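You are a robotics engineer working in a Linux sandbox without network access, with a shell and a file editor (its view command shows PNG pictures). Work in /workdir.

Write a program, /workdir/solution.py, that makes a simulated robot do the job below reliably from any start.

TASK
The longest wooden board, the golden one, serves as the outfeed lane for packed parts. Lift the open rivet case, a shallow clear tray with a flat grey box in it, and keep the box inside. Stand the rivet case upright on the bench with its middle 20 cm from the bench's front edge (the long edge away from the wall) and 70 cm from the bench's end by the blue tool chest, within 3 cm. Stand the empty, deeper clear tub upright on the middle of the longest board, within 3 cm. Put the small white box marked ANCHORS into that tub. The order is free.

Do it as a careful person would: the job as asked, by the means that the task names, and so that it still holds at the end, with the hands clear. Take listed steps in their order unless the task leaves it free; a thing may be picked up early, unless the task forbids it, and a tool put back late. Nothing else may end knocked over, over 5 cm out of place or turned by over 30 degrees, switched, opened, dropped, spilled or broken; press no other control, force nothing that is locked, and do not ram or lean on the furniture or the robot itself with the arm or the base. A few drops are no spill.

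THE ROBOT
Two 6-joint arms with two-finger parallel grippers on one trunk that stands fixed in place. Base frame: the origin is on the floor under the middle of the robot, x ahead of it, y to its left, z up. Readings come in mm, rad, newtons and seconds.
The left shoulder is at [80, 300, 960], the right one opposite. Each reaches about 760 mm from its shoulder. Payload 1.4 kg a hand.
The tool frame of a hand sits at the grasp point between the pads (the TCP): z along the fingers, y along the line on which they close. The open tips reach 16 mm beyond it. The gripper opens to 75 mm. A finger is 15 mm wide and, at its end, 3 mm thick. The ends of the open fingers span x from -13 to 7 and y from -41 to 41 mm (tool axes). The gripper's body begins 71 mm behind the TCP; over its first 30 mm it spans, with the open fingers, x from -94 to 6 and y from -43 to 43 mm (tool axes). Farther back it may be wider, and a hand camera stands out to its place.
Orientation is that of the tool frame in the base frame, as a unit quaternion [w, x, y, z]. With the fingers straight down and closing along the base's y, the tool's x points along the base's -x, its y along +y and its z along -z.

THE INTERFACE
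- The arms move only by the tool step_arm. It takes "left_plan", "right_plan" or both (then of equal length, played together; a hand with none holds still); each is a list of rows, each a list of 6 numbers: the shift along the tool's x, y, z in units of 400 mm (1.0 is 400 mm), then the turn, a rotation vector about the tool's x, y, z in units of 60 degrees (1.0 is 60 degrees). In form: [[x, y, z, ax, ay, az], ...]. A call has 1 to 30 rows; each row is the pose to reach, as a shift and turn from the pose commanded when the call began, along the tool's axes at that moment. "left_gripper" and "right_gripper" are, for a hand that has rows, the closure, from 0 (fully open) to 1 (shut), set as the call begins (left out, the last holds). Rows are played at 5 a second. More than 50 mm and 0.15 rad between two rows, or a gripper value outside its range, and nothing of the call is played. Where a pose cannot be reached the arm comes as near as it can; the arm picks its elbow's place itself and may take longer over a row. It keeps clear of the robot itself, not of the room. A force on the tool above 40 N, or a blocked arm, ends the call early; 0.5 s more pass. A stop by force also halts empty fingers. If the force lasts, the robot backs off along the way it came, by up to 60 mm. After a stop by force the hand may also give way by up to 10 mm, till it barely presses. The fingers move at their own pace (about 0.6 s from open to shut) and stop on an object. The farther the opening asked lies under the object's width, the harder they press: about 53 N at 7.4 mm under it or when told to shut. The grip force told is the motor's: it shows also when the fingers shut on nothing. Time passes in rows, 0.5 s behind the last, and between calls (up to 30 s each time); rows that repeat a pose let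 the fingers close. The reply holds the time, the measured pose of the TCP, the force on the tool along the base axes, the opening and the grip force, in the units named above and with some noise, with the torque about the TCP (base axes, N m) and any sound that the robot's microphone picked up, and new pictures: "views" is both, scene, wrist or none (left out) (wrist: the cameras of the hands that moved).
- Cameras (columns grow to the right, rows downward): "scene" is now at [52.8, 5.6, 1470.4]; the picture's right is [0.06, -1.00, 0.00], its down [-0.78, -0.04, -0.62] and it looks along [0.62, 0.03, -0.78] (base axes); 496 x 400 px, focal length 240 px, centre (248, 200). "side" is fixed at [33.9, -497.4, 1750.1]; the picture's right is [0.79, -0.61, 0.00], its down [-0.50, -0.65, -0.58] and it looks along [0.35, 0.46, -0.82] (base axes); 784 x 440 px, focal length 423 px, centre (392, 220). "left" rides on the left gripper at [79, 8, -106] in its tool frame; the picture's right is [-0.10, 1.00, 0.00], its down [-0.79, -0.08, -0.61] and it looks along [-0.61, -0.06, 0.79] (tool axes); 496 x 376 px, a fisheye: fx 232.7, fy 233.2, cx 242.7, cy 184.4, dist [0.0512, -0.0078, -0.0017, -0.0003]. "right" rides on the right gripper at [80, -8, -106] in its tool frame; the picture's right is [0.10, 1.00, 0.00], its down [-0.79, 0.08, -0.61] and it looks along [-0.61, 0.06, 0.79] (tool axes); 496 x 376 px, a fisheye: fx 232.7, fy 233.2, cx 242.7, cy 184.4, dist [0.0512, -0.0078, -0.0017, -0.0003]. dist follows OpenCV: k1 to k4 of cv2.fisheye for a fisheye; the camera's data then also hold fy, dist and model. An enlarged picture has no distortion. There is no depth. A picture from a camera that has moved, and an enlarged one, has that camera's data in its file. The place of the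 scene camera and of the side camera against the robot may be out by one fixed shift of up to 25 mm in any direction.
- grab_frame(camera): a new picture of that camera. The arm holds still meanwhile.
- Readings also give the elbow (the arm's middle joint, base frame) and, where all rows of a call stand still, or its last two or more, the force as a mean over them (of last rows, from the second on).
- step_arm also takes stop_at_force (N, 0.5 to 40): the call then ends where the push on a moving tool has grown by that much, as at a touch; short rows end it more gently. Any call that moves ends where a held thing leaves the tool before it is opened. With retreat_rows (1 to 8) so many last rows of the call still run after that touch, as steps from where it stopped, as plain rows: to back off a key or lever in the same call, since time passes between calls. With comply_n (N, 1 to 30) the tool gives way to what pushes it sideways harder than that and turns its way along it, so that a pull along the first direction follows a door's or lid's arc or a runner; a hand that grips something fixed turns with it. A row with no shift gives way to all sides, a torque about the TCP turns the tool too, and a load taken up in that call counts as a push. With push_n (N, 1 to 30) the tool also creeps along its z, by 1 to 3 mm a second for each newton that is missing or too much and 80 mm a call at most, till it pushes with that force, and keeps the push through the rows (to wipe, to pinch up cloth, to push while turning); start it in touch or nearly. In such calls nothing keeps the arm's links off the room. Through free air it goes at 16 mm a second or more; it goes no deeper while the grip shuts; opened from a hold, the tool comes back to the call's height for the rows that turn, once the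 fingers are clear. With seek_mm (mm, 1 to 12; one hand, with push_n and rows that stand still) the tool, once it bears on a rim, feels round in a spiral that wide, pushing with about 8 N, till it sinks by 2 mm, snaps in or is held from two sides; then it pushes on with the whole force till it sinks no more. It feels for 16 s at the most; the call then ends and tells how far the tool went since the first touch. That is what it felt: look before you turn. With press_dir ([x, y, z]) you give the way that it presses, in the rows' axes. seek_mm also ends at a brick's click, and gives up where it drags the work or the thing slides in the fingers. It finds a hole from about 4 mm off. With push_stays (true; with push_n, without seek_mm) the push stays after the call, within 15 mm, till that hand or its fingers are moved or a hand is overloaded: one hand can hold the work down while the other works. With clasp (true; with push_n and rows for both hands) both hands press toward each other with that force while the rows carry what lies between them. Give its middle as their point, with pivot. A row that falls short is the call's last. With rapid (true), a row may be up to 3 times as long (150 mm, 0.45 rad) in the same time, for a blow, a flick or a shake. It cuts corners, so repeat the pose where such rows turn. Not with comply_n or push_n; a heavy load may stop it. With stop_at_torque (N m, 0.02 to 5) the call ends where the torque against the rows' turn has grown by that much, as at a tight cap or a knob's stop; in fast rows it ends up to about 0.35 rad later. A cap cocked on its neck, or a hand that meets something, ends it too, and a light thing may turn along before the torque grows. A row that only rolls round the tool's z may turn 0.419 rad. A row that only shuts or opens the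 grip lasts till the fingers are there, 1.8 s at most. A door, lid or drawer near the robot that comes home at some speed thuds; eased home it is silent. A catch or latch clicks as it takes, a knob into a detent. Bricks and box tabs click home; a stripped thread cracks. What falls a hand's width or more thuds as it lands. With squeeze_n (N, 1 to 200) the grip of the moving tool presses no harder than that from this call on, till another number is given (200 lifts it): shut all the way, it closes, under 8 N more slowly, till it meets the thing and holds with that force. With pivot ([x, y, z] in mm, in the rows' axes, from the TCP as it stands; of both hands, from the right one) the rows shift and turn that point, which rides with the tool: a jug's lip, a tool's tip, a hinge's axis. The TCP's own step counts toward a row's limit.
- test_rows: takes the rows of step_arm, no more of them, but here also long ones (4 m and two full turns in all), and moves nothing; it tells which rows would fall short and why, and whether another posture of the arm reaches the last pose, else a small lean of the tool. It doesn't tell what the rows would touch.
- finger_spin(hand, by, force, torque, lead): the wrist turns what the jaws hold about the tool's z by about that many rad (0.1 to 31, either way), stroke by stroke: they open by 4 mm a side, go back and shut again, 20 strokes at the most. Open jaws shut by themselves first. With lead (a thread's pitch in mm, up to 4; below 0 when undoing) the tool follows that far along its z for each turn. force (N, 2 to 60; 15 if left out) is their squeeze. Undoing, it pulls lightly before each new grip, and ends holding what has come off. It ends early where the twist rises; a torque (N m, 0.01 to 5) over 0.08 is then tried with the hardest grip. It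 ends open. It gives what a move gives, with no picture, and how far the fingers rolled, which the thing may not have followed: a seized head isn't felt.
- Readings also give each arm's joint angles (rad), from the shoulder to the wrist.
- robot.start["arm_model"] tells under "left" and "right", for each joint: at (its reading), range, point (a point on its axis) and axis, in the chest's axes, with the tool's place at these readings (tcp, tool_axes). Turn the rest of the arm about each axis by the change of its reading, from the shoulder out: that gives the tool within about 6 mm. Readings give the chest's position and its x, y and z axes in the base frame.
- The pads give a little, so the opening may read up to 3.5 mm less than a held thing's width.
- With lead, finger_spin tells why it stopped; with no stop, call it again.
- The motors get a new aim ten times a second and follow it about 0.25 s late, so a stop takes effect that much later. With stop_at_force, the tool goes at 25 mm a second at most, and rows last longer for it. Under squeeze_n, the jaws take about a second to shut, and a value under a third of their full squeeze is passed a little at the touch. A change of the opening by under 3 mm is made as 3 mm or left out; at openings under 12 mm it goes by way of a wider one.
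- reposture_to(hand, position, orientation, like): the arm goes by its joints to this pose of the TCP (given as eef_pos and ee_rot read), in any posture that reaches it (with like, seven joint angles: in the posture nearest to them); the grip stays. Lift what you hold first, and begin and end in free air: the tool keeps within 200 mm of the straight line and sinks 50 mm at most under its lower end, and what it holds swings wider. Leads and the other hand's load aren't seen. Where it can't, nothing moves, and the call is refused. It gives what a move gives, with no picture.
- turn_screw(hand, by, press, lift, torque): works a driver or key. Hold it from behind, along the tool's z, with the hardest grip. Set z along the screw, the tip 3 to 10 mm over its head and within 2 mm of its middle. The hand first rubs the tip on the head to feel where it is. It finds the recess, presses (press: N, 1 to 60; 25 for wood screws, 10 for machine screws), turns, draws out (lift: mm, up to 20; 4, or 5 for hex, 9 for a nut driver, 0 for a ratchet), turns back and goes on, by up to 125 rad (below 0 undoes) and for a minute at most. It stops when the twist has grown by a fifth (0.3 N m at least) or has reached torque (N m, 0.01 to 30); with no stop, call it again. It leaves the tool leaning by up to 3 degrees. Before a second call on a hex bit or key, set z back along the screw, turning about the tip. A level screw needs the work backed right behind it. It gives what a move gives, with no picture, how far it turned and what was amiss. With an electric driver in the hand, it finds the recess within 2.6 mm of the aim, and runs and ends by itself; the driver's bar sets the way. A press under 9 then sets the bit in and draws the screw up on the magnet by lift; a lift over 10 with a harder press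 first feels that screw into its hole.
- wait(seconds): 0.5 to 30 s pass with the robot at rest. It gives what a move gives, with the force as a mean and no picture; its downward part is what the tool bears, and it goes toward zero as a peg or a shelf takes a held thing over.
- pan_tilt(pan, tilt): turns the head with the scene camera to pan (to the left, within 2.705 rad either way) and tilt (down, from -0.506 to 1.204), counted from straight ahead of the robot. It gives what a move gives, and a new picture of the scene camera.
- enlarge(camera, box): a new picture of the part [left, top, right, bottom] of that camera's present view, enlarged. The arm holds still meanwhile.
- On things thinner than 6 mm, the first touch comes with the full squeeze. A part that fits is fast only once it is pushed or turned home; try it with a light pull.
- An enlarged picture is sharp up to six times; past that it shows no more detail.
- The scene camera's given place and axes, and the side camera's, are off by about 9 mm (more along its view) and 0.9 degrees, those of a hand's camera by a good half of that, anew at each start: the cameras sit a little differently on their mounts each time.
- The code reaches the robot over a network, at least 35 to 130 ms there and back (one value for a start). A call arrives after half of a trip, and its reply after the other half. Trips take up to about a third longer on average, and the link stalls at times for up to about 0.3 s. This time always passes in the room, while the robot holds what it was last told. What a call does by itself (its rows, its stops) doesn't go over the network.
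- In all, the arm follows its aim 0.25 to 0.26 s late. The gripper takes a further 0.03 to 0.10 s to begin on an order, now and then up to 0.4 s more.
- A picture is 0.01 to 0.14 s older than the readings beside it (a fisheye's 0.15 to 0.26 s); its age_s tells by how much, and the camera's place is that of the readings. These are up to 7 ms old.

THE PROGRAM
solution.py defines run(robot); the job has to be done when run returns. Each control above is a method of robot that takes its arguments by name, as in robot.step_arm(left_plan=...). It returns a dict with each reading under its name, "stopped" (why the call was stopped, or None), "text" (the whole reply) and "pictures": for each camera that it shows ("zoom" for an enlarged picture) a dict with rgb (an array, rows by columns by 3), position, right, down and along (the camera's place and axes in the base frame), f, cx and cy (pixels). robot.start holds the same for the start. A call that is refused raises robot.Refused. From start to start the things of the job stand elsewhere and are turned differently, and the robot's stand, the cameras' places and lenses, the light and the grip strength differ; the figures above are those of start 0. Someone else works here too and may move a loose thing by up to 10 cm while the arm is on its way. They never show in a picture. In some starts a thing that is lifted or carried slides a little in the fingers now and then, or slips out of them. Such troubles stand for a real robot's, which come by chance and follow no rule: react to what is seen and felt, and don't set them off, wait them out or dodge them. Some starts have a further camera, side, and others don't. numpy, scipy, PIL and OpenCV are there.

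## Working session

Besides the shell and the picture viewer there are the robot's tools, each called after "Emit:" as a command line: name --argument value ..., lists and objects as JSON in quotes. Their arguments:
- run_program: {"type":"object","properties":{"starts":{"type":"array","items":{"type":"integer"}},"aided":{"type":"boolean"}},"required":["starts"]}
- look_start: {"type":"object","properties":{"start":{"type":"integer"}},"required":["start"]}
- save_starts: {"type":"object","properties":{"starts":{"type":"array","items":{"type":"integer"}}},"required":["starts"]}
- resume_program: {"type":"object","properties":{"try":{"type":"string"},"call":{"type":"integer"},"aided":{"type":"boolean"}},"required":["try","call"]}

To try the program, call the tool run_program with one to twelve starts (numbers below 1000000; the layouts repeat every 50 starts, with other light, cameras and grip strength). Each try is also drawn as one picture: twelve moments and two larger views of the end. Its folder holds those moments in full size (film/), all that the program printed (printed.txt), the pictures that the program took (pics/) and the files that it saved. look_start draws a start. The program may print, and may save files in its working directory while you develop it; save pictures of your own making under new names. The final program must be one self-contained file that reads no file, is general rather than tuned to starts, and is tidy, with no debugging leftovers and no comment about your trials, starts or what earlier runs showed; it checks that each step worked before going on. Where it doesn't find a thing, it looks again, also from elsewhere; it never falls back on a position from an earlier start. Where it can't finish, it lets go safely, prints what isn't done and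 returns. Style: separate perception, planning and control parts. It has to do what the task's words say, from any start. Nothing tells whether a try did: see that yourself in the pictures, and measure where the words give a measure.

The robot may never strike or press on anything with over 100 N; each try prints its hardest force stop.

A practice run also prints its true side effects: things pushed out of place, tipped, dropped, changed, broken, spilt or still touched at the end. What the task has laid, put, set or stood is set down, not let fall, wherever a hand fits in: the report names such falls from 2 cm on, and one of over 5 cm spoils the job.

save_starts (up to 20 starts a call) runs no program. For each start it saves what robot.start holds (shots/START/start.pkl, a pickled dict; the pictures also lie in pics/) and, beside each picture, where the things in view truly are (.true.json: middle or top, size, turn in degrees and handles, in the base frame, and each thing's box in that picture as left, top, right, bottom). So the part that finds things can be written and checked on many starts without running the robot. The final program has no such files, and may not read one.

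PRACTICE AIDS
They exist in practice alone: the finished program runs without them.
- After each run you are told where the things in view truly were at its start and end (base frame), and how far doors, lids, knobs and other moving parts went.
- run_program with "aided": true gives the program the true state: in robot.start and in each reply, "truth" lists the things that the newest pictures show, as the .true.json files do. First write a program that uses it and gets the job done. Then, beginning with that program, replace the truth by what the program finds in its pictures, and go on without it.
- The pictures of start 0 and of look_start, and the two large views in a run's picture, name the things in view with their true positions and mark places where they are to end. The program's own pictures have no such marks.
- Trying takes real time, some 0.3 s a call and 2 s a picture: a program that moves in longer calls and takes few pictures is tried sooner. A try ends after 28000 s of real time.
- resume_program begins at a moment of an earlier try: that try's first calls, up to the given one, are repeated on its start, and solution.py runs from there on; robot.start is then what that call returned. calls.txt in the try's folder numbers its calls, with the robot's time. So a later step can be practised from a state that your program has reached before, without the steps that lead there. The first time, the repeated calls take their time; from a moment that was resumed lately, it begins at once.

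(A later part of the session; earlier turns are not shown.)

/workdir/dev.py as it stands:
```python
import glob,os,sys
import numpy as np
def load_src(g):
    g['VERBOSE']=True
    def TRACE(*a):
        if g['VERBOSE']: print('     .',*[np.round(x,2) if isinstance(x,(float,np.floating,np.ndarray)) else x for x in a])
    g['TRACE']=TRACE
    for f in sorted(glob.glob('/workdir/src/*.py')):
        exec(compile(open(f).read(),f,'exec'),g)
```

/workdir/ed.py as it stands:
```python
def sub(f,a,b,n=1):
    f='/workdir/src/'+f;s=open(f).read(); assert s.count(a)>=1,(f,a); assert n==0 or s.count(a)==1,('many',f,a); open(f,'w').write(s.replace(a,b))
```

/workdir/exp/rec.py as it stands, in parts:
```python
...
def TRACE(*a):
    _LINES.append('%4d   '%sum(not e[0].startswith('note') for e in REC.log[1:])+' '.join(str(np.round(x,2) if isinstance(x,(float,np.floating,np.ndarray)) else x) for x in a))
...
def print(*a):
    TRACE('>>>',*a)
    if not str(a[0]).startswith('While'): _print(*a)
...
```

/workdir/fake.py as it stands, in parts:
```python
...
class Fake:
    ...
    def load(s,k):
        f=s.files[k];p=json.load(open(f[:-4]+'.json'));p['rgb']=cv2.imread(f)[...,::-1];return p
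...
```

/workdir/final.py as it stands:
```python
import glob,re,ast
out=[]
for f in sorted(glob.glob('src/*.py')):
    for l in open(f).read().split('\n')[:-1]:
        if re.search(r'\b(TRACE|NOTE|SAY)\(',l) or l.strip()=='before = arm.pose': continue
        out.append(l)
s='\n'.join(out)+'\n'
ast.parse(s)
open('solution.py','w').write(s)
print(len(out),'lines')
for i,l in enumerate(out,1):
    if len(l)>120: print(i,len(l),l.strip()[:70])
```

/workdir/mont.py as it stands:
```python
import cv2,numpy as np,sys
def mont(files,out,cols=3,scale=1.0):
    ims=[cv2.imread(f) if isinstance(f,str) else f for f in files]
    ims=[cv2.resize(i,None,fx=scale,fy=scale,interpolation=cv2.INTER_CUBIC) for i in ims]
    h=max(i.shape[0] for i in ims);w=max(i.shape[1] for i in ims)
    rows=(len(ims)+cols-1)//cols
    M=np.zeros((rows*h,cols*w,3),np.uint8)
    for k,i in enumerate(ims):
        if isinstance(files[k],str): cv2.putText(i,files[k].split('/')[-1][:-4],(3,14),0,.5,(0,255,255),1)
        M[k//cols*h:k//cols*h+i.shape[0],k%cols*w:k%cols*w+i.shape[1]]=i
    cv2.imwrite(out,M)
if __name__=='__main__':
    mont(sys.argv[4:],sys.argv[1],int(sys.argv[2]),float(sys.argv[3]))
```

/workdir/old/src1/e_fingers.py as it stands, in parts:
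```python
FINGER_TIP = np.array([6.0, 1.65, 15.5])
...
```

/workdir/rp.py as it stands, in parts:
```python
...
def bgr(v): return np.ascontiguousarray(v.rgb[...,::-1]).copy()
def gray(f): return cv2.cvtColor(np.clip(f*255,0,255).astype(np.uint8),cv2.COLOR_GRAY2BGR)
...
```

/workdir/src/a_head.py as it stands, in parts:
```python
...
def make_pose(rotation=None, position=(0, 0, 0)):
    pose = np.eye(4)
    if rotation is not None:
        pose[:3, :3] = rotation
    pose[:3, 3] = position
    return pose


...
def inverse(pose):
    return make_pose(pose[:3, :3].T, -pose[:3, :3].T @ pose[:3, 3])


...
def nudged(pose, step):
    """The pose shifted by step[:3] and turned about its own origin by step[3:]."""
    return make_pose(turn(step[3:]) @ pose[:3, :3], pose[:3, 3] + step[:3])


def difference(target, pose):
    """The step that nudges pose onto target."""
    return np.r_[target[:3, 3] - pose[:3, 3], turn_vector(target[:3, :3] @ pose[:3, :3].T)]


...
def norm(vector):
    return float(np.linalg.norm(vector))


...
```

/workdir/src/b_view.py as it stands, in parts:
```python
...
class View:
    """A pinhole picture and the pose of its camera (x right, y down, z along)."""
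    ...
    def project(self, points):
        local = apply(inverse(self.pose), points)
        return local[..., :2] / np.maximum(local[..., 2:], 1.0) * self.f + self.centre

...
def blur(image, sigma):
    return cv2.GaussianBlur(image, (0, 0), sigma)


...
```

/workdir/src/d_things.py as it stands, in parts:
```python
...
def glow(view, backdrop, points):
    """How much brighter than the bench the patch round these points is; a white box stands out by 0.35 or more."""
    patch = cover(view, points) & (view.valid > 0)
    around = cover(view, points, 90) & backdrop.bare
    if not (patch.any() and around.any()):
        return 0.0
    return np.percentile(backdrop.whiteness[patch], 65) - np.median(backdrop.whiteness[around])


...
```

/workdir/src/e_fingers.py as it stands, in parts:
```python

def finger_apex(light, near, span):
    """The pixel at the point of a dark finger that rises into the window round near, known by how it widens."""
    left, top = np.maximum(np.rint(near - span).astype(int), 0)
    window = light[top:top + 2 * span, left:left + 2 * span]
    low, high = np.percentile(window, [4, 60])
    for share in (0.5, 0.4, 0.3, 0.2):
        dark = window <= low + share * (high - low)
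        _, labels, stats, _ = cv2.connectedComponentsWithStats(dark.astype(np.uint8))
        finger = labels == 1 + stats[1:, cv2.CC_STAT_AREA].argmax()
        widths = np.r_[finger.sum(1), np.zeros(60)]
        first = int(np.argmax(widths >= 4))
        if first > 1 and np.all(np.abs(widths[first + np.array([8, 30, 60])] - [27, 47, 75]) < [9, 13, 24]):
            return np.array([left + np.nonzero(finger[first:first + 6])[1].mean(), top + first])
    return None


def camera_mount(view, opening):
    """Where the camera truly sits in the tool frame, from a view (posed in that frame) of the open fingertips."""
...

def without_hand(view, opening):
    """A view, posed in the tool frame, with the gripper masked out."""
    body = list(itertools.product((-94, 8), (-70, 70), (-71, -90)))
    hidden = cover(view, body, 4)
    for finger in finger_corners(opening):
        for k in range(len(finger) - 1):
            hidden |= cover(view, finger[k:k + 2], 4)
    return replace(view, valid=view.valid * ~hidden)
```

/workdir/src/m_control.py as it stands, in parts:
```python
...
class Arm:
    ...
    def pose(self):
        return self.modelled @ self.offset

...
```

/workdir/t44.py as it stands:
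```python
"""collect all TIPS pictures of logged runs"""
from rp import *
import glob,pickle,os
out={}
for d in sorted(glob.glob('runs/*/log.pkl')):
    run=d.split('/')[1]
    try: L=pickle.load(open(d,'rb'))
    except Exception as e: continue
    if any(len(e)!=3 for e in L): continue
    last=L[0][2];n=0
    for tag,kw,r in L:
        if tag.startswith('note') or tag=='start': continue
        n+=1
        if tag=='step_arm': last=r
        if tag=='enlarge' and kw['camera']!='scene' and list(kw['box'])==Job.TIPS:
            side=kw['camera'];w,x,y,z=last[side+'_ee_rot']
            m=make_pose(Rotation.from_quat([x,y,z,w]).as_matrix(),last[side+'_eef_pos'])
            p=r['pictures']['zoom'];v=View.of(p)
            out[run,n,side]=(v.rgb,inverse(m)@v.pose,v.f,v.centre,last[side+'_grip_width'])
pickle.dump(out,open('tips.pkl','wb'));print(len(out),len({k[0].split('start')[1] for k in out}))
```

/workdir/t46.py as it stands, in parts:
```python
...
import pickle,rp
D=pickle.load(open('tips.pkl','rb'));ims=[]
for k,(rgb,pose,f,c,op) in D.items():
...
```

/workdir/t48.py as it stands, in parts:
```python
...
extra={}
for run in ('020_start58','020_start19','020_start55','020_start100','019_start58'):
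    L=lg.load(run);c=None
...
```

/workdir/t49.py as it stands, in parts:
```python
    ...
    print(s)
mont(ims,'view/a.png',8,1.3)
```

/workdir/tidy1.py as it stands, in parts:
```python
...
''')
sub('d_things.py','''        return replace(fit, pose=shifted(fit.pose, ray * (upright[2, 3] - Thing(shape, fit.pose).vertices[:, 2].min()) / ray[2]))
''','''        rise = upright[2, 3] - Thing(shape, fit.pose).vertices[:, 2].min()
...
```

```bash
cd /workdir && cp -r src old/src6 && python3 - <<'E'
from ed import sub
sub('d_things.py','"""How much brighter than the bench the patch round these points is; a white box stands out by 0.35 or more."""','"""How much brighter (log) than the bench the patch round these points is."""')
E
python3 final.py && cat lint.py && python3 lint.py; grep -n "#" solution.py | grep -v "# ====" ; grep -n "truth\|open(\|pickle\|TRACE\|NOTE\|SAY\|print(" solution.py; python3 -m pyflakes solution.py 2>&1 | head
```

```text
1863 lines
import ast,collections,re
s=open('solution.py').read();t=ast.parse(s)
names=collections.Counter(n.id for n in ast.walk(t) if isinstance(n,ast.Name) and isinstance(n.ctx,ast.Load))
attrs=collections.Counter(n.attr for n in ast.walk(t) if isinstance(n,ast.Attribute) and isinstance(n.ctx,ast.Load))
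for n in ast.walk(t):
    if isinstance(n,(ast.FunctionDef,ast.ClassDef)) and not names[n.name] and not attrs[n.name] and not n.name.startswith('__'): print('unused def',n.name)
    if isinstance(n,(ast.Import,ast.ImportFrom)):
        for a in n.names:
            if not names[a.asname or a.name]: print('unused import',a.name)
    if isinstance(n,ast.FunctionDef):
        loads={x.id for x in ast.walk(n) if isinstance(x,ast.Name) and isinstance(x.ctx,ast.Load)}
        stores={x.id for x in ast.walk(n) if isinstance(x,ast.Name) and isinstance(x.ctx,ast.Store)}
        for v in stores-loads-{'_'}: print('unused var',n.name,v)
        for a in n.args.args:
            if a.arg not in loads and a.arg!='self': print('unused arg',n.name,a.arg)
    if isinstance(n,ast.Attribute) and isinstance(n.ctx,ast.Store) and not attrs[n.attr]: print('unused attr',n.attr)
for n in t.body:
    for c in [n]+(n.body if isinstance(n,ast.ClassDef) else []):
        if isinstance(c,(ast.Assign,ast.AnnAssign)):
            for x in ast.walk(c):
                if isinstance(x,ast.Name) and isinstance(x.ctx,ast.Store) and not names[x.id] and not attrs[x.id]: print('unused const',x.id)
import builtins
defined={n.name for n in ast.walk(t) if isinstance(n,(ast.FunctionDef,ast.ClassDef))}|{n.id for n in ast.walk(t) if isinstance(n,ast.Name) and isinstance(n.ctx,ast.Store)}|{a.arg for n in ast.walk(t) if isinstance(n,ast.arguments) for a in n.args+n.kwonlyargs+[x for x in (n.vararg,n.kwarg) if x]}|{a.asname or a.name for n in ast.walk(t) if isinstance(n,(ast.Import,ast.ImportFrom)) for a in n.names}|set(dir(builtins))|{n.name for n in ast.walk(t) if isinstance(n,ast.ExceptHandler)}
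print('undefined',set(names)-defined)
print([l for l in s.split('\n') if re.search(r'truth|pickle|open\(|#',l) and '====' not in l])
undefined set()
['# Geometry (mm, rad; poses are 4 x 4 matrices)', '# Perception', '# Planning', '# Control', '    # ---- getting to know the place', '    # ---- watching', '    # ---- handling', '    # ---- the whole job']
19:# Geometry (mm, rad; poses are 4 x 4 matrices)
176:# Perception
868:# Planning
1312:# Control
1566:    # ---- getting to know the place
1639:    # ---- watching
1702:    # ---- handling
1805:    # ---- the whole job
793:def follow_print(first, view, thing):
1693:            pose = follow_print(hold.first_sight[0], view, hold.first_sight[1])
1798:            print(f"While moving the {move.thing.shape.name}: {trouble}.")
1861:        print(f"Stopped: {trouble}.")
1863:    print("Not in place: " + ", ".join(left) + "." if left else "All is in place.")
python3.13: No module named pyflakes
```

Emit:
run_program --starts '[30,31,32,33,34,35,36,37,38,39]'

```text
start 30: the program ran to its end; ended at 479 s after 282 calls; force stops 0; side effects: none; picture: runs/023_start30/film.png
truly, at the start (base frame, mm): rivet case middle [640.0, -90.0, 950.0], turned -90.0 degrees; bench wing top top [920.0, 180.0, 920.0], turned -90.0 degrees; wall anchor tub middle [477.0, -76.0, 946.0], turned 54.0 degrees; oak sign board middle [640.0, -130.0, 929.0], turned -90.0 degrees; box of anchors middle [516.0, 93.0, 940.0], turned -100.0 degrees; box of rivets middle [640.0, -90.0, 950.0], turned -90.0 degrees
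truly, at the end (base frame, mm): rivet case middle [636.0, 110.0, 932.0], turned -111.0 degrees; bench wing top top [920.0, 180.0, 920.0], turned -90.0 degrees; wall anchor tub middle [644.0, -126.0, 964.0], turned 0.0 degrees; oak sign board middle [640.0, -130.0, 929.0], turned -90.0 degrees; box of anchors middle [639.0, -126.0, 962.0], turned -1.0 degrees
All is in place.

start 31: the program ran to its end; ended at 289 s after 174 calls; force stops 0; side effects: none; picture: runs/023_start31/film.png
truly, at the start (base frame, mm): rivet case middle [590.0, -40.0, 950.0], turned -90.0 degrees; bench wing top top [870.0, 230.0, 920.0], turned -90.0 degrees; wall anchor tub middle [431.0, -201.0, 946.0], turned -165.0 degrees; oak sign board middle [590.0, -80.0, 929.0], turned -90.0 degrees; box of anchors middle [473.0, -84.0, 940.0], turned 97.0 degrees; sanding block middle [735.0, 355.0, 935.0], turned -18.0 degrees; box of rivets middle [590.0, -40.0, 950.0], turned -90.0 degrees; walnut blank middle [740.0, 195.0, 929.0], turned -84.0 degrees
truly, at the end (base frame, mm): rivet case middle [585.0, 162.0, 932.0], turned -80.0 degrees; bench wing top top [870.0, 230.0, 920.0], turned -90.0 degrees; wall anchor tub middle [591.0, -80.0, 964.0], turned -162.0 degrees; oak sign board middle [590.0, -80.0, 929.0], turned -90.0 degrees; box of anchors middle [589.0, -82.0, 962.0], turned 18.0 degrees
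All is in place.

start 32: the program ran to its end; ended at 288 s after 176 calls; force stops 0; side effects: none; picture: runs/023_start32/film.png
truly, at the start (base frame, mm): rivet case middle [590.0, -90.0, 950.0], turned -90.0 degrees; bench wing top top [870.0, 180.0, 920.0], turned -90.0 degrees; wall anchor tub middle [430.0, -147.0, 946.0], turned 132.0 degrees; oak sign board middle [590.0, -130.0, 929.0], turned -90.0 degrees; box of anchors middle [424.0, 70.0, 940.0], turned 23.0 degrees; box of rivets middle [590.0, -90.0, 950.0], turned -90.0 degrees; sanding block middle [735.0, 305.0, 935.0], turned -18.0 degrees; sponge middle [725.0, 415.0, 936.0]
truly, at the end (base frame, mm): rivet case middle [572.0, 112.0, 932.0], turned -51.0 degrees; bench wing top top [870.0, 180.0, 920.0], turned -90.0 degrees; wall anchor tub middle [593.0, -129.0, 964.0], turned -170.0 degrees; oak sign board middle [590.0, -130.0, 929.0], turned -90.0 degrees; box of anchors middle [592.0, -131.0, 962.0], turned 10.0 degrees
All is in place.

start 33: the program ran to its end; ended at 281 s after 181 calls; force stops 0; side effects: none; picture: runs/023_start33/film.png
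truly, at the start (base frame, mm): rivet case middle [590.0, -140.0, 950.0], turned -90.0 degrees; bench wing top top [870.0, 130.0, 920.0], turned -90.0 degrees; wall anchor tub middle [446.0, -170.0, 946.0], turned -87.0 degrees; oak sign board middle [590.0, -180.0, 929.0], turned -90.0 degrees; box of anchors middle [458.0, -14.0, 940.0], turned 77.0 degrees; box of rivets middle [590.0, -140.0, 950.0], turned -90.0 degrees; sponge middle [725.0, 365.0, 936.0]; sanding block middle [735.0, 255.0, 935.0], turned -18.0 degrees; rubber stamp middle [700.0, 475.0, 959.0], turned -78.0 degrees; pine blank middle [750.0, -270.0, 929.0], turned -87.0 degrees
truly, at the end (base frame, mm): rivet case middle [586.0, 64.0, 932.0], turned -40.0 degrees; bench wing top top [870.0, 130.0, 920.0], turned -90.0 degrees; wall anchor tub middle [593.0, -181.0, 964.0], turned -91.0 degrees; oak sign board middle [590.0, -180.0, 929.0], turned -90.0 degrees; box of anchors middle [591.0, -181.0, 962.0], turned 89.0 degrees
All is in place.

start 34: the program ran to its end; ended at 278 s after 174 calls; force stops 0; side effects: none; picture: runs/023_start34/film.png
truly, at the start (base frame, mm): rivet case middle [590.0, -140.0, 950.0], turned -90.0 degrees; bench wing top top [870.0, 130.0, 920.0], turned -90.0 degrees; wall anchor tub middle [448.0, -168.0, 946.0], turned 102.0 degrees; oak sign board middle [590.0, -180.0, 929.0], turned -90.0 degrees; box of anchors middle [429.0, -47.0, 940.0], turned -80.0 degrees; box of rivets middle [590.0, -140.0, 950.0], turned -90.0 degrees; sponge middle [725.0, 365.0, 936.0]; sanding block middle [735.0, 255.0, 935.0], turned -18.0 degrees; rubber stamp middle [700.0, 475.0, 959.0], turned -78.0 degrees; pine blank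 middle [750.0, -270.0, 929.0], turned -87.0 degrees
truly, at the end (base frame, mm): rivet case middle [585.0, 65.0, 932.0], turned -79.0 degrees; bench wing top top [870.0, 130.0, 920.0], turned -90.0 degrees; wall anchor tub middle [589.0, -181.0, 964.0], turned 101.0 degrees; oak sign board middle [590.0, -180.0, 929.0], turned -90.0 degrees; box of anchors middle [588.0, -181.0, 962.0], turned -79.0 degrees
All is in place.

start 35: the program ran to its end; ended at 349 s after 208 calls; force stops 0; side effects: none; picture: runs/023_start35/film.png
truly, at the start (base frame, mm): rivet case middle [640.0, -140.0, 950.0], turned -90.0 degrees; bench wing top top [920.0, 130.0, 920.0], turned -90.0 degrees; wall anchor tub middle [487.0, -155.0, 946.0], turned -53.0 degrees; oak sign board middle [640.0, -180.0, 929.0], turned -90.0 degrees; box of anchors middle [510.0, 46.0, 940.0], turned 47.0 degrees; box of rivets middle [640.0, -140.0, 950.0], turned -90.0 degrees
truly, at the end (base frame, mm): rivet case middle [637.0, 62.0, 932.0], turned -111.0 degrees; bench wing top top [920.0, 130.0, 920.0], turned -90.0 degrees; wall anchor tub middle [644.0, -179.0, 964.0], turned -71.0 degrees; oak sign board middle [640.0, -180.0, 929.0], turned -90.0 degrees; box of anchors middle [642.0, -180.0, 962.0], turned 109.0 degrees
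All is in place.

start 36: the program ran to its end; ended at 294 s after 175 calls; force stops 0; side effects: none; picture: runs/023_start36/film.png
truly, at the start (base frame, mm): rivet case middle [640.0, -140.0, 950.0], turned -90.0 degrees; bench wing top top [920.0, 130.0, 920.0], turned -90.0 degrees; wall anchor tub middle [497.0, -334.0, 946.0], turned 26.0 degrees; oak sign board middle [640.0, -180.0, 929.0], turned -90.0 degrees; box of anchors middle [485.0, -105.0, 940.0], turned 140.0 degrees; box of rivets middle [640.0, -140.0, 950.0], turned -90.0 degrees
truly, at the end (base frame, mm): rivet case middle [637.0, 62.0, 932.0], turned -110.0 degrees; bench wing top top [920.0, 130.0, 920.0], turned -90.0 degrees; wall anchor tub middle [644.0, -178.0, 964.0], turned 30.0 degrees; oak sign board middle [640.0, -180.0, 929.0], turned -90.0 degrees; box of anchors middle [643.0, -178.0, 962.0], turned -150.0 degrees
All is in place.

start 37: the program ran to its end; ended at 113 s after 68 calls; force stops 0; side effects: none; picture: runs/023_start37/film.png
truly, at the start (base frame, mm): rivet case middle [590.0, -140.0, 950.0], turned -90.0 degrees; bench wing top top [870.0, 130.0, 920.0], turned -90.0 degrees; wall anchor tub middle [435.0, -309.0, 946.0], turned 170.0 degrees; oak sign board middle [590.0, -180.0, 929.0], turned -90.0 degrees; box of anchors middle [450.0, 77.0, 940.0], turned 166.0 degrees; sponge middle [725.0, 365.0, 936.0]; rubber stamp middle [700.0, 475.0, 959.0], turned -78.0 degrees; sanding block middle [735.0, 255.0, 935.0], turned -18.0 degrees
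truly, at the end (base frame, mm): rivet case middle [590.0, -140.0, 950.0], turned -90.0 degrees; bench wing top top [870.0, 130.0, 920.0], turned -90.0 degrees; wall anchor tub middle [435.0, -309.0, 946.0], turned 170.0 degrees; oak sign board middle [590.0, -180.0, 929.0], turned -90.0 degrees; box of anchors middle [450.0, 77.0, 940.0], turned 166.0 degrees
Not in place: rivet case, tub, box of anchors.

start 38: the program ran to its end; ended at 296 s after 183 calls; force stops 0; side effects: none; picture: runs/023_start38/film.png
truly, at the start (base frame, mm): rivet case middle [590.0, -190.0, 950.0], turned -90.0 degrees; bench wing top top [870.0, 80.0, 920.0], turned -90.0 degrees; wall anchor tub middle [430.0, -260.0, 946.0], turned -92.0 degrees; oak sign board middle [590.0, -230.0, 929.0], turned -90.0 degrees; box of anchors middle [429.0, -21.0, 940.0], turned 122.0 degrees; box of rivets middle [590.0, -190.0, 950.0], turned -90.0 degrees; rubber stamp middle [700.0, 425.0, 959.0], turned -78.0 degrees; sponge middle [725.0, 315.0, 936.0]; sanding block middle [735.0, 205.0, 935.0], turned -18.0 degrees
truly, at the end (base frame, mm): rivet case middle [574.0, 4.0, 932.0], turned -60.0 degrees; bench wing top top [870.0, 80.0, 920.0], turned -90.0 degrees; wall anchor tub middle [591.0, -229.0, 964.0], turned -90.0 degrees; oak sign board middle [590.0, -230.0, 929.0], turned -90.0 degrees; box of anchors middle [594.0, -230.0, 962.0], turned 90.0 degrees
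While moving the rivet case: the box of anchors has been moved.
While moving the box of anchors: stopped in row 6 (right hand): the held thing left the tool.
All is in place.

start 39: the program ran to its end; ended at 294 s after 175 calls; force stops 0; side effects: none; picture: runs/023_start39/film.png
truly, at the start (base frame, mm): rivet case middle [590.0, -90.0, 950.0], turned -90.0 degrees; bench wing top top [870.0, 180.0, 920.0], turned -90.0 degrees; wall anchor tub middle [427.0, -216.0, 946.0], turned -167.0 degrees; oak sign board middle [590.0, -130.0, 929.0], turned -90.0 degrees; box of anchors middle [461.0, -35.0, 940.0], turned -59.0 degrees; box of rivets middle [590.0, -90.0, 950.0], turned -90.0 degrees; sanding block middle [735.0, 305.0, 935.0], turned -18.0 degrees; sponge middle [725.0, 415.0, 936.0]
truly, at the end (base frame, mm): rivet case middle [583.0, 110.0, 932.0], turned -100.0 degrees; bench wing top top [870.0, 180.0, 920.0], turned -90.0 degrees; wall anchor tub middle [594.0, -131.0, 964.0], turned -120.0 degrees; oak sign board middle [590.0, -130.0, 929.0], turned -90.0 degrees; box of anchors middle [596.0, -133.0, 962.0], turned -120.0 degrees
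All is in place.
```

```bash
cd /workdir && cp solution.py old/final_v2.py && cat runs/023_start37/printed.txt; awk '{printf "%s:%s ",$1,$4}' runs/023_start37/calls.txt; echo; OMP_NUM_THREADS=1 python3 fake.py 023_start37 021_start76 0 2>&1 | cut -c1-150 | head -120
```

```text
Not in place: rivet case, tub, box of anchors.
1:step_arm 2:step_arm 3:step_arm 4:step_arm 5:pan_tilt 6:enlarge 7:enlarge 8:enlarge 9:enlarge 10:enlarge 11:enlarge 12:pan_tilt 13:pan_tilt 14:enlarge 15:enlarge 16:enlarge 17:enlarge 18:enlarge 19:enlarge 20:step_arm 21:step_arm 22:enlarge 23:enlarge 24:step_arm 25:step_arm 26:step_arm 27:enlarge 28:step_arm 29:enlarge 30:step_arm 31:enlarge 32:step_arm 33:enlarge 34:step_arm 35:enlarge 36:step_arm 37:enlarge 38:step_arm 39:enlarge 40:step_arm 41:enlarge 42:step_arm 43:step_arm 44:step_arm 45:enlarge 46:step_arm 47:enlarge 48:step_arm 49:enlarge 50:step_arm 51:enlarge 52:step_arm 53:enlarge 54:step_arm 55:enlarge 56:step_arm 57:enlarge 58:step_arm 59:enlarge 60:step_arm 61:step_arm 62:pan_tilt 63:enlarge 64:enlarge 65:enlarge 66:enlarge 67:enlarge 68:enlarge 
     . spot 0.9 0.47 0.36 933.88
     . spot 0.95 0.58 0.83 905.09
     . spot 1.0 0.67 0.83 905.23
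     . spot 1.05 0.66 0.83 905.28
     . spot 1.1 0.62 0.68 1004.03
     . level 0.88 [ 0.81 -1.93  0.  ] [ 590.24 -193.38  913.85]
     . board 0.86 [-0.06 -0.01  0.    0.    0.    0.  ]
     . thing box of anchors 40 1.0 0.55 0.0
     . thing rivet case 25 0.97 0.24 0.0
     . thing tub 52 0.92 -0.07 0.0
     . content box of rivets 0.33 0.44
     . lid 1.0 [-1.63  0.05  0.    0.    0.   -0.  ]
025_zoom.png
026_zoom.png
     . locate 0 357
     . look [-0.21 -9.67 -8.28  1.37  1.05 -0.1 ]
032_zoom.png
034_zoom.png
037_zoom.png
039_zoom.png
042_zoom.png
044_zoom.png
047_zoom.png
049_zoom.png
055_zoom.png
057_zoom.png
060_zoom.png
062_zoom.png
065_zoom.png
067_zoom.png
070_zoom.png
072_zoom.png
     . board 0.85 [ 0.03 -0.01  0.    0.    0.   -0.  ]
     . thing box of anchors 40 1.0 0.55 0.0
     . thing rivet case 25 0.96 0.24 0.0
     . thing tub 52 0.94 -0.06 0.0
     . content box of rivets 0.33 0.44
     . lid 1.0 [-1.66  0.    0.    0.    0.   -0.  ]
```

View /workdir/runs/023_start37/film.png

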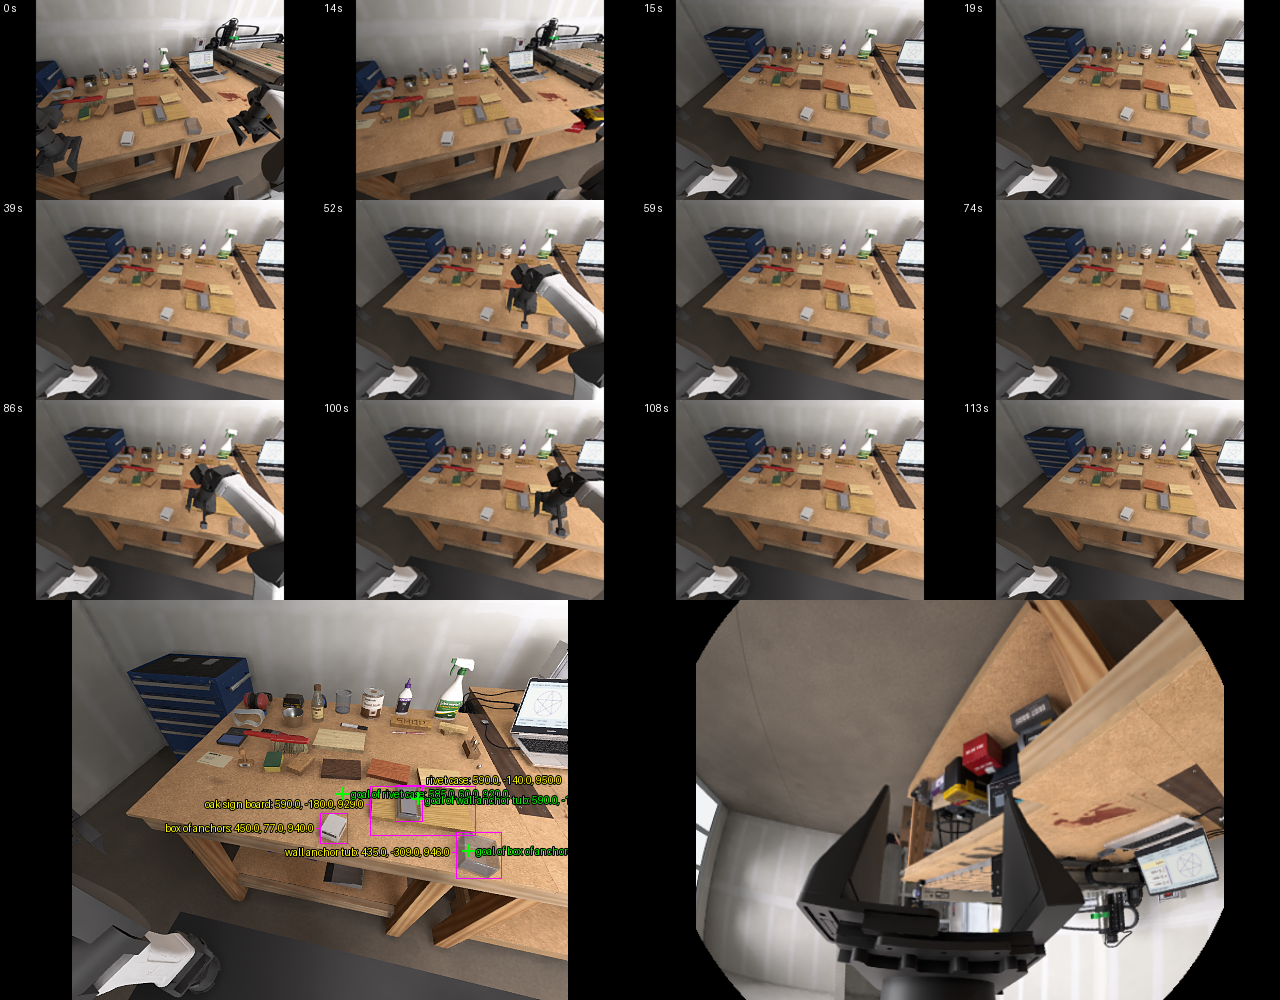

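```bash
cd /workdir && cat > t50.py <<'E'
from rp import *
import pickle,rp,json
D=pickle.load(open('tips.pkl','rb'))
ref=[v for k,v in D.items() if k[0]=='019_start58' and k[2]=='right'][0]
ims=[]
for n in (32,34,37,39,42,44,47,49):
    p=json.load(open('runs/023_start37/pics/%03d_zoom.json'%n));p['rgb']=cv2.imread('runs/023_start37/pics/%03d_zoom.png'%n)[...,::-1]
    view=replace(View.of(p),pose=ref[1]);op=75
    along = view.pose[:3, 2] * [1, 0, 1] / norm(view.pose[[0, 2], 2])
    axes = np.array([[0, 1, 0], np.cross(along, [0, 1, 0]), along]).T
    square = View(None, make_pose(axes, view.pose[:3, 3]), 1000.0, np.array([500.0, 300.0]), None)
    warp = square.lens @ axes.T @ view.pose[:3, :3] @ np.linalg.inv(view.lens)
    im=cv2.warpPerspective(bgr(view),warp,(1000,500),flags=cv2.INTER_CUBIC,borderMode=cv2.BORDER_REPLICATE)
    light = cv2.warpPerspective(blur(view.rgb @ np.float32([2, 0, -1]), 0.7), warp, (1000, 500),flags=cv2.INTER_CUBIC, borderMode=cv2.BORDER_REPLICATE)
    tips = np.array([(FINGER_TIP + [0, op / 2, 0]) * [1, side, 1] for side in (1, -1)])
    for near in square.project(tips):
        a=finger_apex(light,near+[0,15],115)
        left, top = np.maximum(np.rint(near+[0,15] - 115).astype(int), 0)
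        cv2.rectangle(im,(int(left),int(top)),(int(left)+230,int(top)+230),(255,0,0),1)
        if a is not None: cv2.circle(im,tuple(np.rint(a).astype(int).tolist()),4,(0,255,0),2)
        print(n,view.f,None if a is None else a-near,end=' ')
    print(camera_mount(view,op) is not None)
    ims.append(im)
mont(ims[:4],'view/a.png',2,0.8)
print(ref[2])
E
OMP_NUM_THREADS=1 python3 t50.py
```

```text
Traceback (most recent call last):
  File "/workdir/t50.py", line 4, in <module>
    ref=[v for k,v in D.items() if k[0]=='019_start58' and k[2]=='right'][0]
        ~~~~~~~~~~~~~~~~~~~~~~~~~~~~~~~~~~~~~~~~~~~~~~~~~~~~~~~~~~~~~~~~~^^^
IndexError: list index out of range
```

View /workdir/view/a.png

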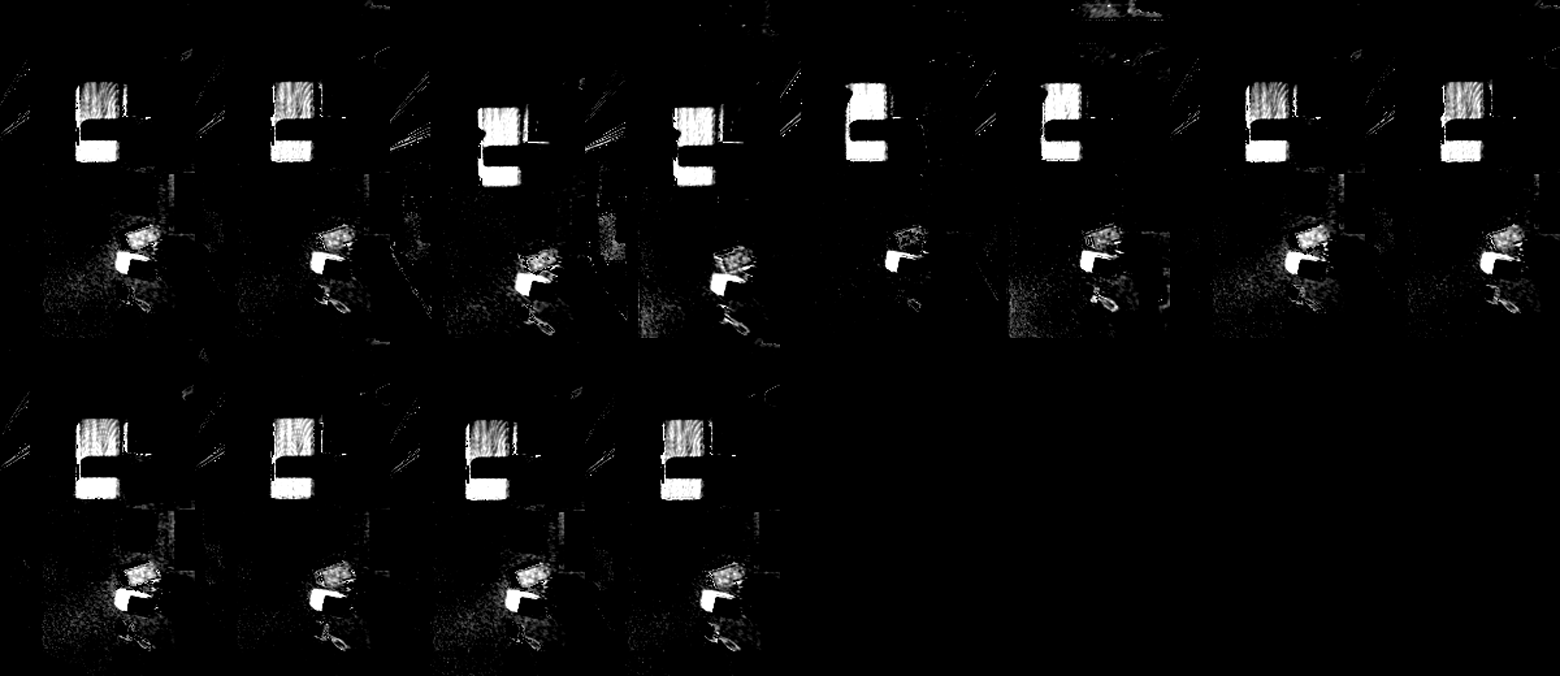

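```bash
cd /workdir && sed -i "s/019_start58/020_start58/" t50.py && OMP_NUM_THREADS=1 python3 t50.py
```

```text
32 600.0 None 32 600.0 None False
34 600.0 None 34 600.0 None False
37 600.0 None 37 600.0 None False
39 600.0 None 39 600.0 None False
42 600.0 None 42 600.0 None False
44 600.0 None 44 600.0 None False
47 600.0 None 47 600.0 None False
49 600.0 None 49 600.0 None False
600.0
```

View /workdir/view/a.png

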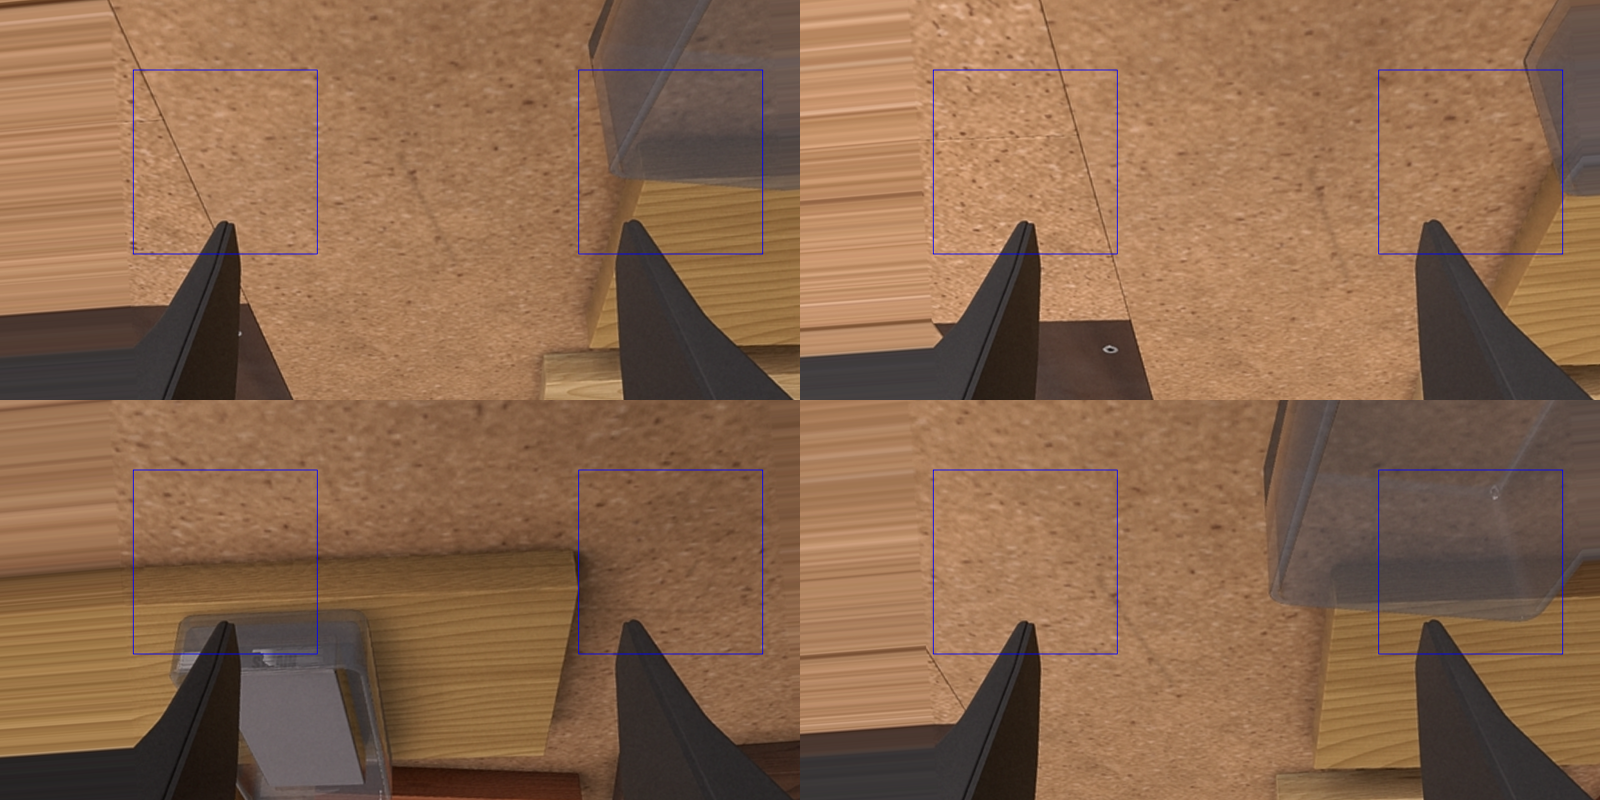

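Emit:
save_starts --starts '[37]'

```text
shots/37: start.pkl, pics/000_scene.true.json, pics/000_right.true.json, pics/000_left.true.json, pics/000_side.true.json
```

```bash
cd /workdir && OMP_NUM_THREADS=1 python3 t44.py && cat > t51.py <<'E'
from rp import *
import pickle,rp
D=pickle.load(open('tips.pkl','rb'));R={};G={}
for k,(rgb,pose,f,c,op) in D.items():
    if op<70: continue
    v=View(rgb,pose,f,c,np.ones(rgb.shape[:2],np.uint8))
    m=camera_mount(v,op)
    key=(int(k[0].split('start')[1]),k[2])
    if m is not None: d=difference(m,pose);R[key]=np.r_[pose[:3,:3].T@d[:3],np.degrees(pose[:3,:3].T@d[3:])];G[key]=pose[:3,3]
A=np.array(list(R.values()));print(len(A));print(A.mean(0),A.std(0),A.min(0),A.max(0),sep='\n')
for s in('left','right'):
    g=np.array([v for k,v in G.items() if k[1]==s]);print(s,g.mean(0),g.std(0))
st=pickle.load(open('shots/37/start.pkl','rb'))
for s in('left','right'):
    w,x,y,z=st[s+'_ee_rot'];m=make_pose(Rotation.from_quat([x,y,z,w]).as_matrix(),st[s+'_eef_pos'])
    print(s,(inverse(m)@View.of(st['pictures'][s]).pose)[:3,3],{k:v for k,v in st['pictures'][s].items() if k in('f','cx','cy')})
E
OMP_NUM_THREADS=1 python3 t51.py
```

```text
254 59
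118
[ 0.4   0.7  -0.41 -0.02  0.01  0.02]
[ 3.2   3.09  5.48  0.08  0.09  0.29]
[ -7.34  -8.71 -14.4   -0.17  -0.18  -1.02]
[  8.52   7.65  11.71   0.18   0.19   0.71]
left [  79.61    7.78 -105.84] [ 0.45  0.49  0.37]
right [  79.77   -7.66 -105.46] [ 0.83  0.81  0.34]
left [  79.95    8.12 -106.17] {'f': 232.7, 'cx': 242.7, 'cy': 184.4}
right [  78.43   -8.55 -103.42] {'f': 232.7, 'cx': 242.7, 'cy': 184.4}
```

```bash
cd /workdir && python3 - <<'E'
s=open('src/e_fingers.py').read()
a=s.index('def finger_apex');b=s.index('def without_hand')
s=s[:a]+'''def spot_wedge(light, near, side):
    """The pixel round near at which a dark wedge best fits that points up and widens toward this side."""
    def wedge(top, half, inner, outer):
        corners = np.array([(-half, top), (half, top), (outer, 60), (-inner, 60)]) * [side, 1] + 100
        return cv2.fillConvexPoly(np.zeros((201, 201), np.float32), corners.astype(np.int32), 1)

    inside, round_it = wedge(6, 6, 15, 40), wedge(-16, 24, 46, 88) - wedge(-4, 16, 32, 72)
    score = cv2.filter2D(np.log(np.maximum(light, 0) + 30), -1, round_it / round_it.sum() - inside / inside.sum())
    rows, columns = np.indices(light.shape)
    return np.array(cv2.minMaxLoc(score, (np.hypot(columns - near[0], rows - near[1]) < 180).astype(np.uint8))[3])


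def finger_apex(light, near):
    """The pixel at the point of a dark finger close to near, or None if what is there does not widen as one does."""
    left, top = np.maximum(near - [90, 35], 0)
    window = light[top:top + 120, left:left + 180]
    low, high = np.percentile(window, [6, 60])
    for share in (0.5, 0.4, 0.3, 0.2):
        dark = window <= low + share * (high - low)
        _, labels, stats, _ = cv2.connectedComponentsWithStats(dark.astype(np.uint8))
        finger = labels == 1 + stats[1:, cv2.CC_STAT_AREA].argmax()
        widths = np.r_[finger.sum(1), np.zeros(60)]
        first = int(np.argmax(widths >= 4))
        if first > 1 and np.all(np.abs(widths[first + np.array([8, 30, 60])] - [27, 47, 75]) < [9, 14, 28]):
            return np.array([left + np.nonzero(finger[first:first + 6])[1].mean(), top + first])
    return None


def camera_mount(view, opening):
    """Where the camera truly sits in the tool frame, from a view (posed in that frame) of the open fingertips."""
    along = view.pose[:3, 2] * [1, 0, 1] / norm(view.pose[[0, 2], 2])
    axes = np.array([[0, 1, 0], np.cross(along, [0, 1, 0]), along]).T
    square = View(None, make_pose(axes, view.pose[:3, 3]), 1000.0, np.array([600.0, 350.0]), None)
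    warp = square.lens @ axes.T @ view.pose[:3, :3] @ np.linalg.inv(view.lens)
    light = cv2.warpPerspective(blur(view.rgb @ np.float32([2, 0, -1]), 0.7), warp, (1200, 550),
                                flags=cv2.INTER_CUBIC, borderMode=cv2.BORDER_REPLICATE)
    sides = (1, -1)
    tips = np.array([(FINGER_TIP + [0, opening / 2, 0]) * [1, side, 1] for side in sides])
    found = [finger_apex(light, spot_wedge(light, near, side)) for near, side in zip(square.project(tips), sides)]
    if found[0] is None or found[1] is None:
        return None
    doubt = np.array([4, 4, 4, 0.007, 0.007, 0.007])

    def misses(values):
        moved = replace(square, pose=nudged(square.pose, values * doubt))
        return np.r_[(moved.project(tips) - found).ravel(), values]

    result = least_squares(misses, np.zeros(6))
    TRACE('mount', result.cost, result.x)
    return nudged(view.pose, result.x * doubt) if result.cost < 30 else None


'''+s[b:]
open('src/e_fingers.py','w').write(s)
E
cat > t52.py <<'E'
from rp import *
import pickle,rp,json,importlib.util
sp=importlib.util.spec_from_file_location('v2','old/final_v2.py');v2=importlib.util.module_from_spec(sp);sys.modules['v2']=v2;sp.loader.exec_module(v2)
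LOG=[];rp.TRACE=lambda *a:LOG.append(a)
D={k:v for k,v in pickle.load(open('tips.pkl','rb')).items() if v[4]>70}
ref=[v for k,v in D.items() if k[0]=='020_start58' and k[2]=='right'][0]
for n in (32,34,37,39,42,44,47,49):
    D['023_start37',n,'right']=(cv2.imread('runs/023_start37/pics/%03d_zoom.png'%n)[...,::-1].copy(),make_pose(ref[1][:3,:3],[78.43,-8.55,-103.42]),*ref[2:])
bad=[];diff=[];cost=[];t0=time.time()
for k,(rgb,pose,f,c,op) in D.items():
    v=View(rgb,pose,f,c,np.ones(rgb.shape[:2],np.uint8));LOG.clear()
    m=camera_mount(v,op);o=v2.camera_mount(v,op)
    if LOG: cost.append(LOG[0][1])
    if m is None: bad.append((k,o is not None))
    elif o is not None: diff.append(difference(m,o)[:3])
    else: print('new',k,difference(m,pose)[:3],LOG[0][1])
print(len(D),bad);print(np.abs(diff).max(0),np.std(diff,0),np.mean(diff,0),np.sort(cost)[-12:],(time.time()-t0)/len(D))
E
OMP_NUM_THREADS=1 python3 t52.py
```

```text
new ('022_start105', 26, 'right') [ 8.41 -2.56 -0.03] 2.652696171699662
new ('023_start37', 32, 'right') [17.72  2.72 -5.43] 11.499922697524017
new ('023_start37', 34, 'right') [17.59  2.7  -5.38] 11.22445229613843
new ('023_start37', 37, 'right') [17.76  2.69 -5.47] 11.547063703819875
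new ('023_start37', 39, 'right') [17.58  2.72 -5.36] 11.207516771057326
new ('023_start37', 42, 'right') [17.53  2.7  -5.29] 11.128199819980287
new ('023_start37', 44, 'right') [17.69  2.71 -5.37] 11.436585611747661
new ('023_start37', 49, 'right') [17.36  2.63 -5.09] 10.861538992818897
244 [(('005_start0', 25, 'right'), True), (('007_start0', 25, 'right'), True), (('011_start11', 26, 'right'), False), (('011_start18', 25, 'right'), True), (('013_start0', 25, 'right'), True), (('014_start0', 25, 'right'), True), (('019_start61', 26, 'right'), False), (('020_start19', 37, 'right'), False), (('020_start19', 39, 'right'), True), (('020_start58', 37, 'right'), False), (('020_start58', 41, 'right'), False), (('020_start58', 45, 'right'), True), (('022_start105', 19, 'left'), False), (('022_start106', 25, 'right'), True), (('023_start37', 47, 'right'), False)]
[ 0.22  0.06  0.13] [ 0.04  0.01  0.03] [-0.01  0.   -0.  ] [  6.27   7.82   8.16   8.21   8.27  10.86  11.13  11.21  11.22  11.44  11.5   11.55] 0.0981761031463498
```

```bash
cd /workdir && cat > t53.py <<'E'
from rp import *
import pickle,rp
rp.VERBOSE=False
D={k:v for k,v in pickle.load(open('tips.pkl','rb')).items() if v[4]>70};ims=[]
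fa=finger_apex
def spy(light,near):
    a=fa(light,near)
    if a is None:
        im=gray(light/400);cv2.circle(im,tuple(near.tolist()),4,(0,0,255),2)
        cv2.rectangle(im,tuple((near-[90,35]).tolist()),tuple((near+[90,85]).tolist()),(0,255,0),1)
        x=0 if near[0]<600 else 600
        im=cv2.resize(im[:,x:x+600],(400,367));cv2.putText(im,str(K),(2,14),0,.5,(255,0,0),1);ims.append(im)
    return a
rp.finger_apex=spy
for K,(rgb,pose,f,c,op) in D.items(): camera_mount(View(rgb,pose,f,c,np.ones(rgb.shape[:2],np.uint8)),op)
mont(ims,'view/a.png',5,0.85)
E
OMP_NUM_THREADS=1 python3 t53.py
```

```text
(no output)
```

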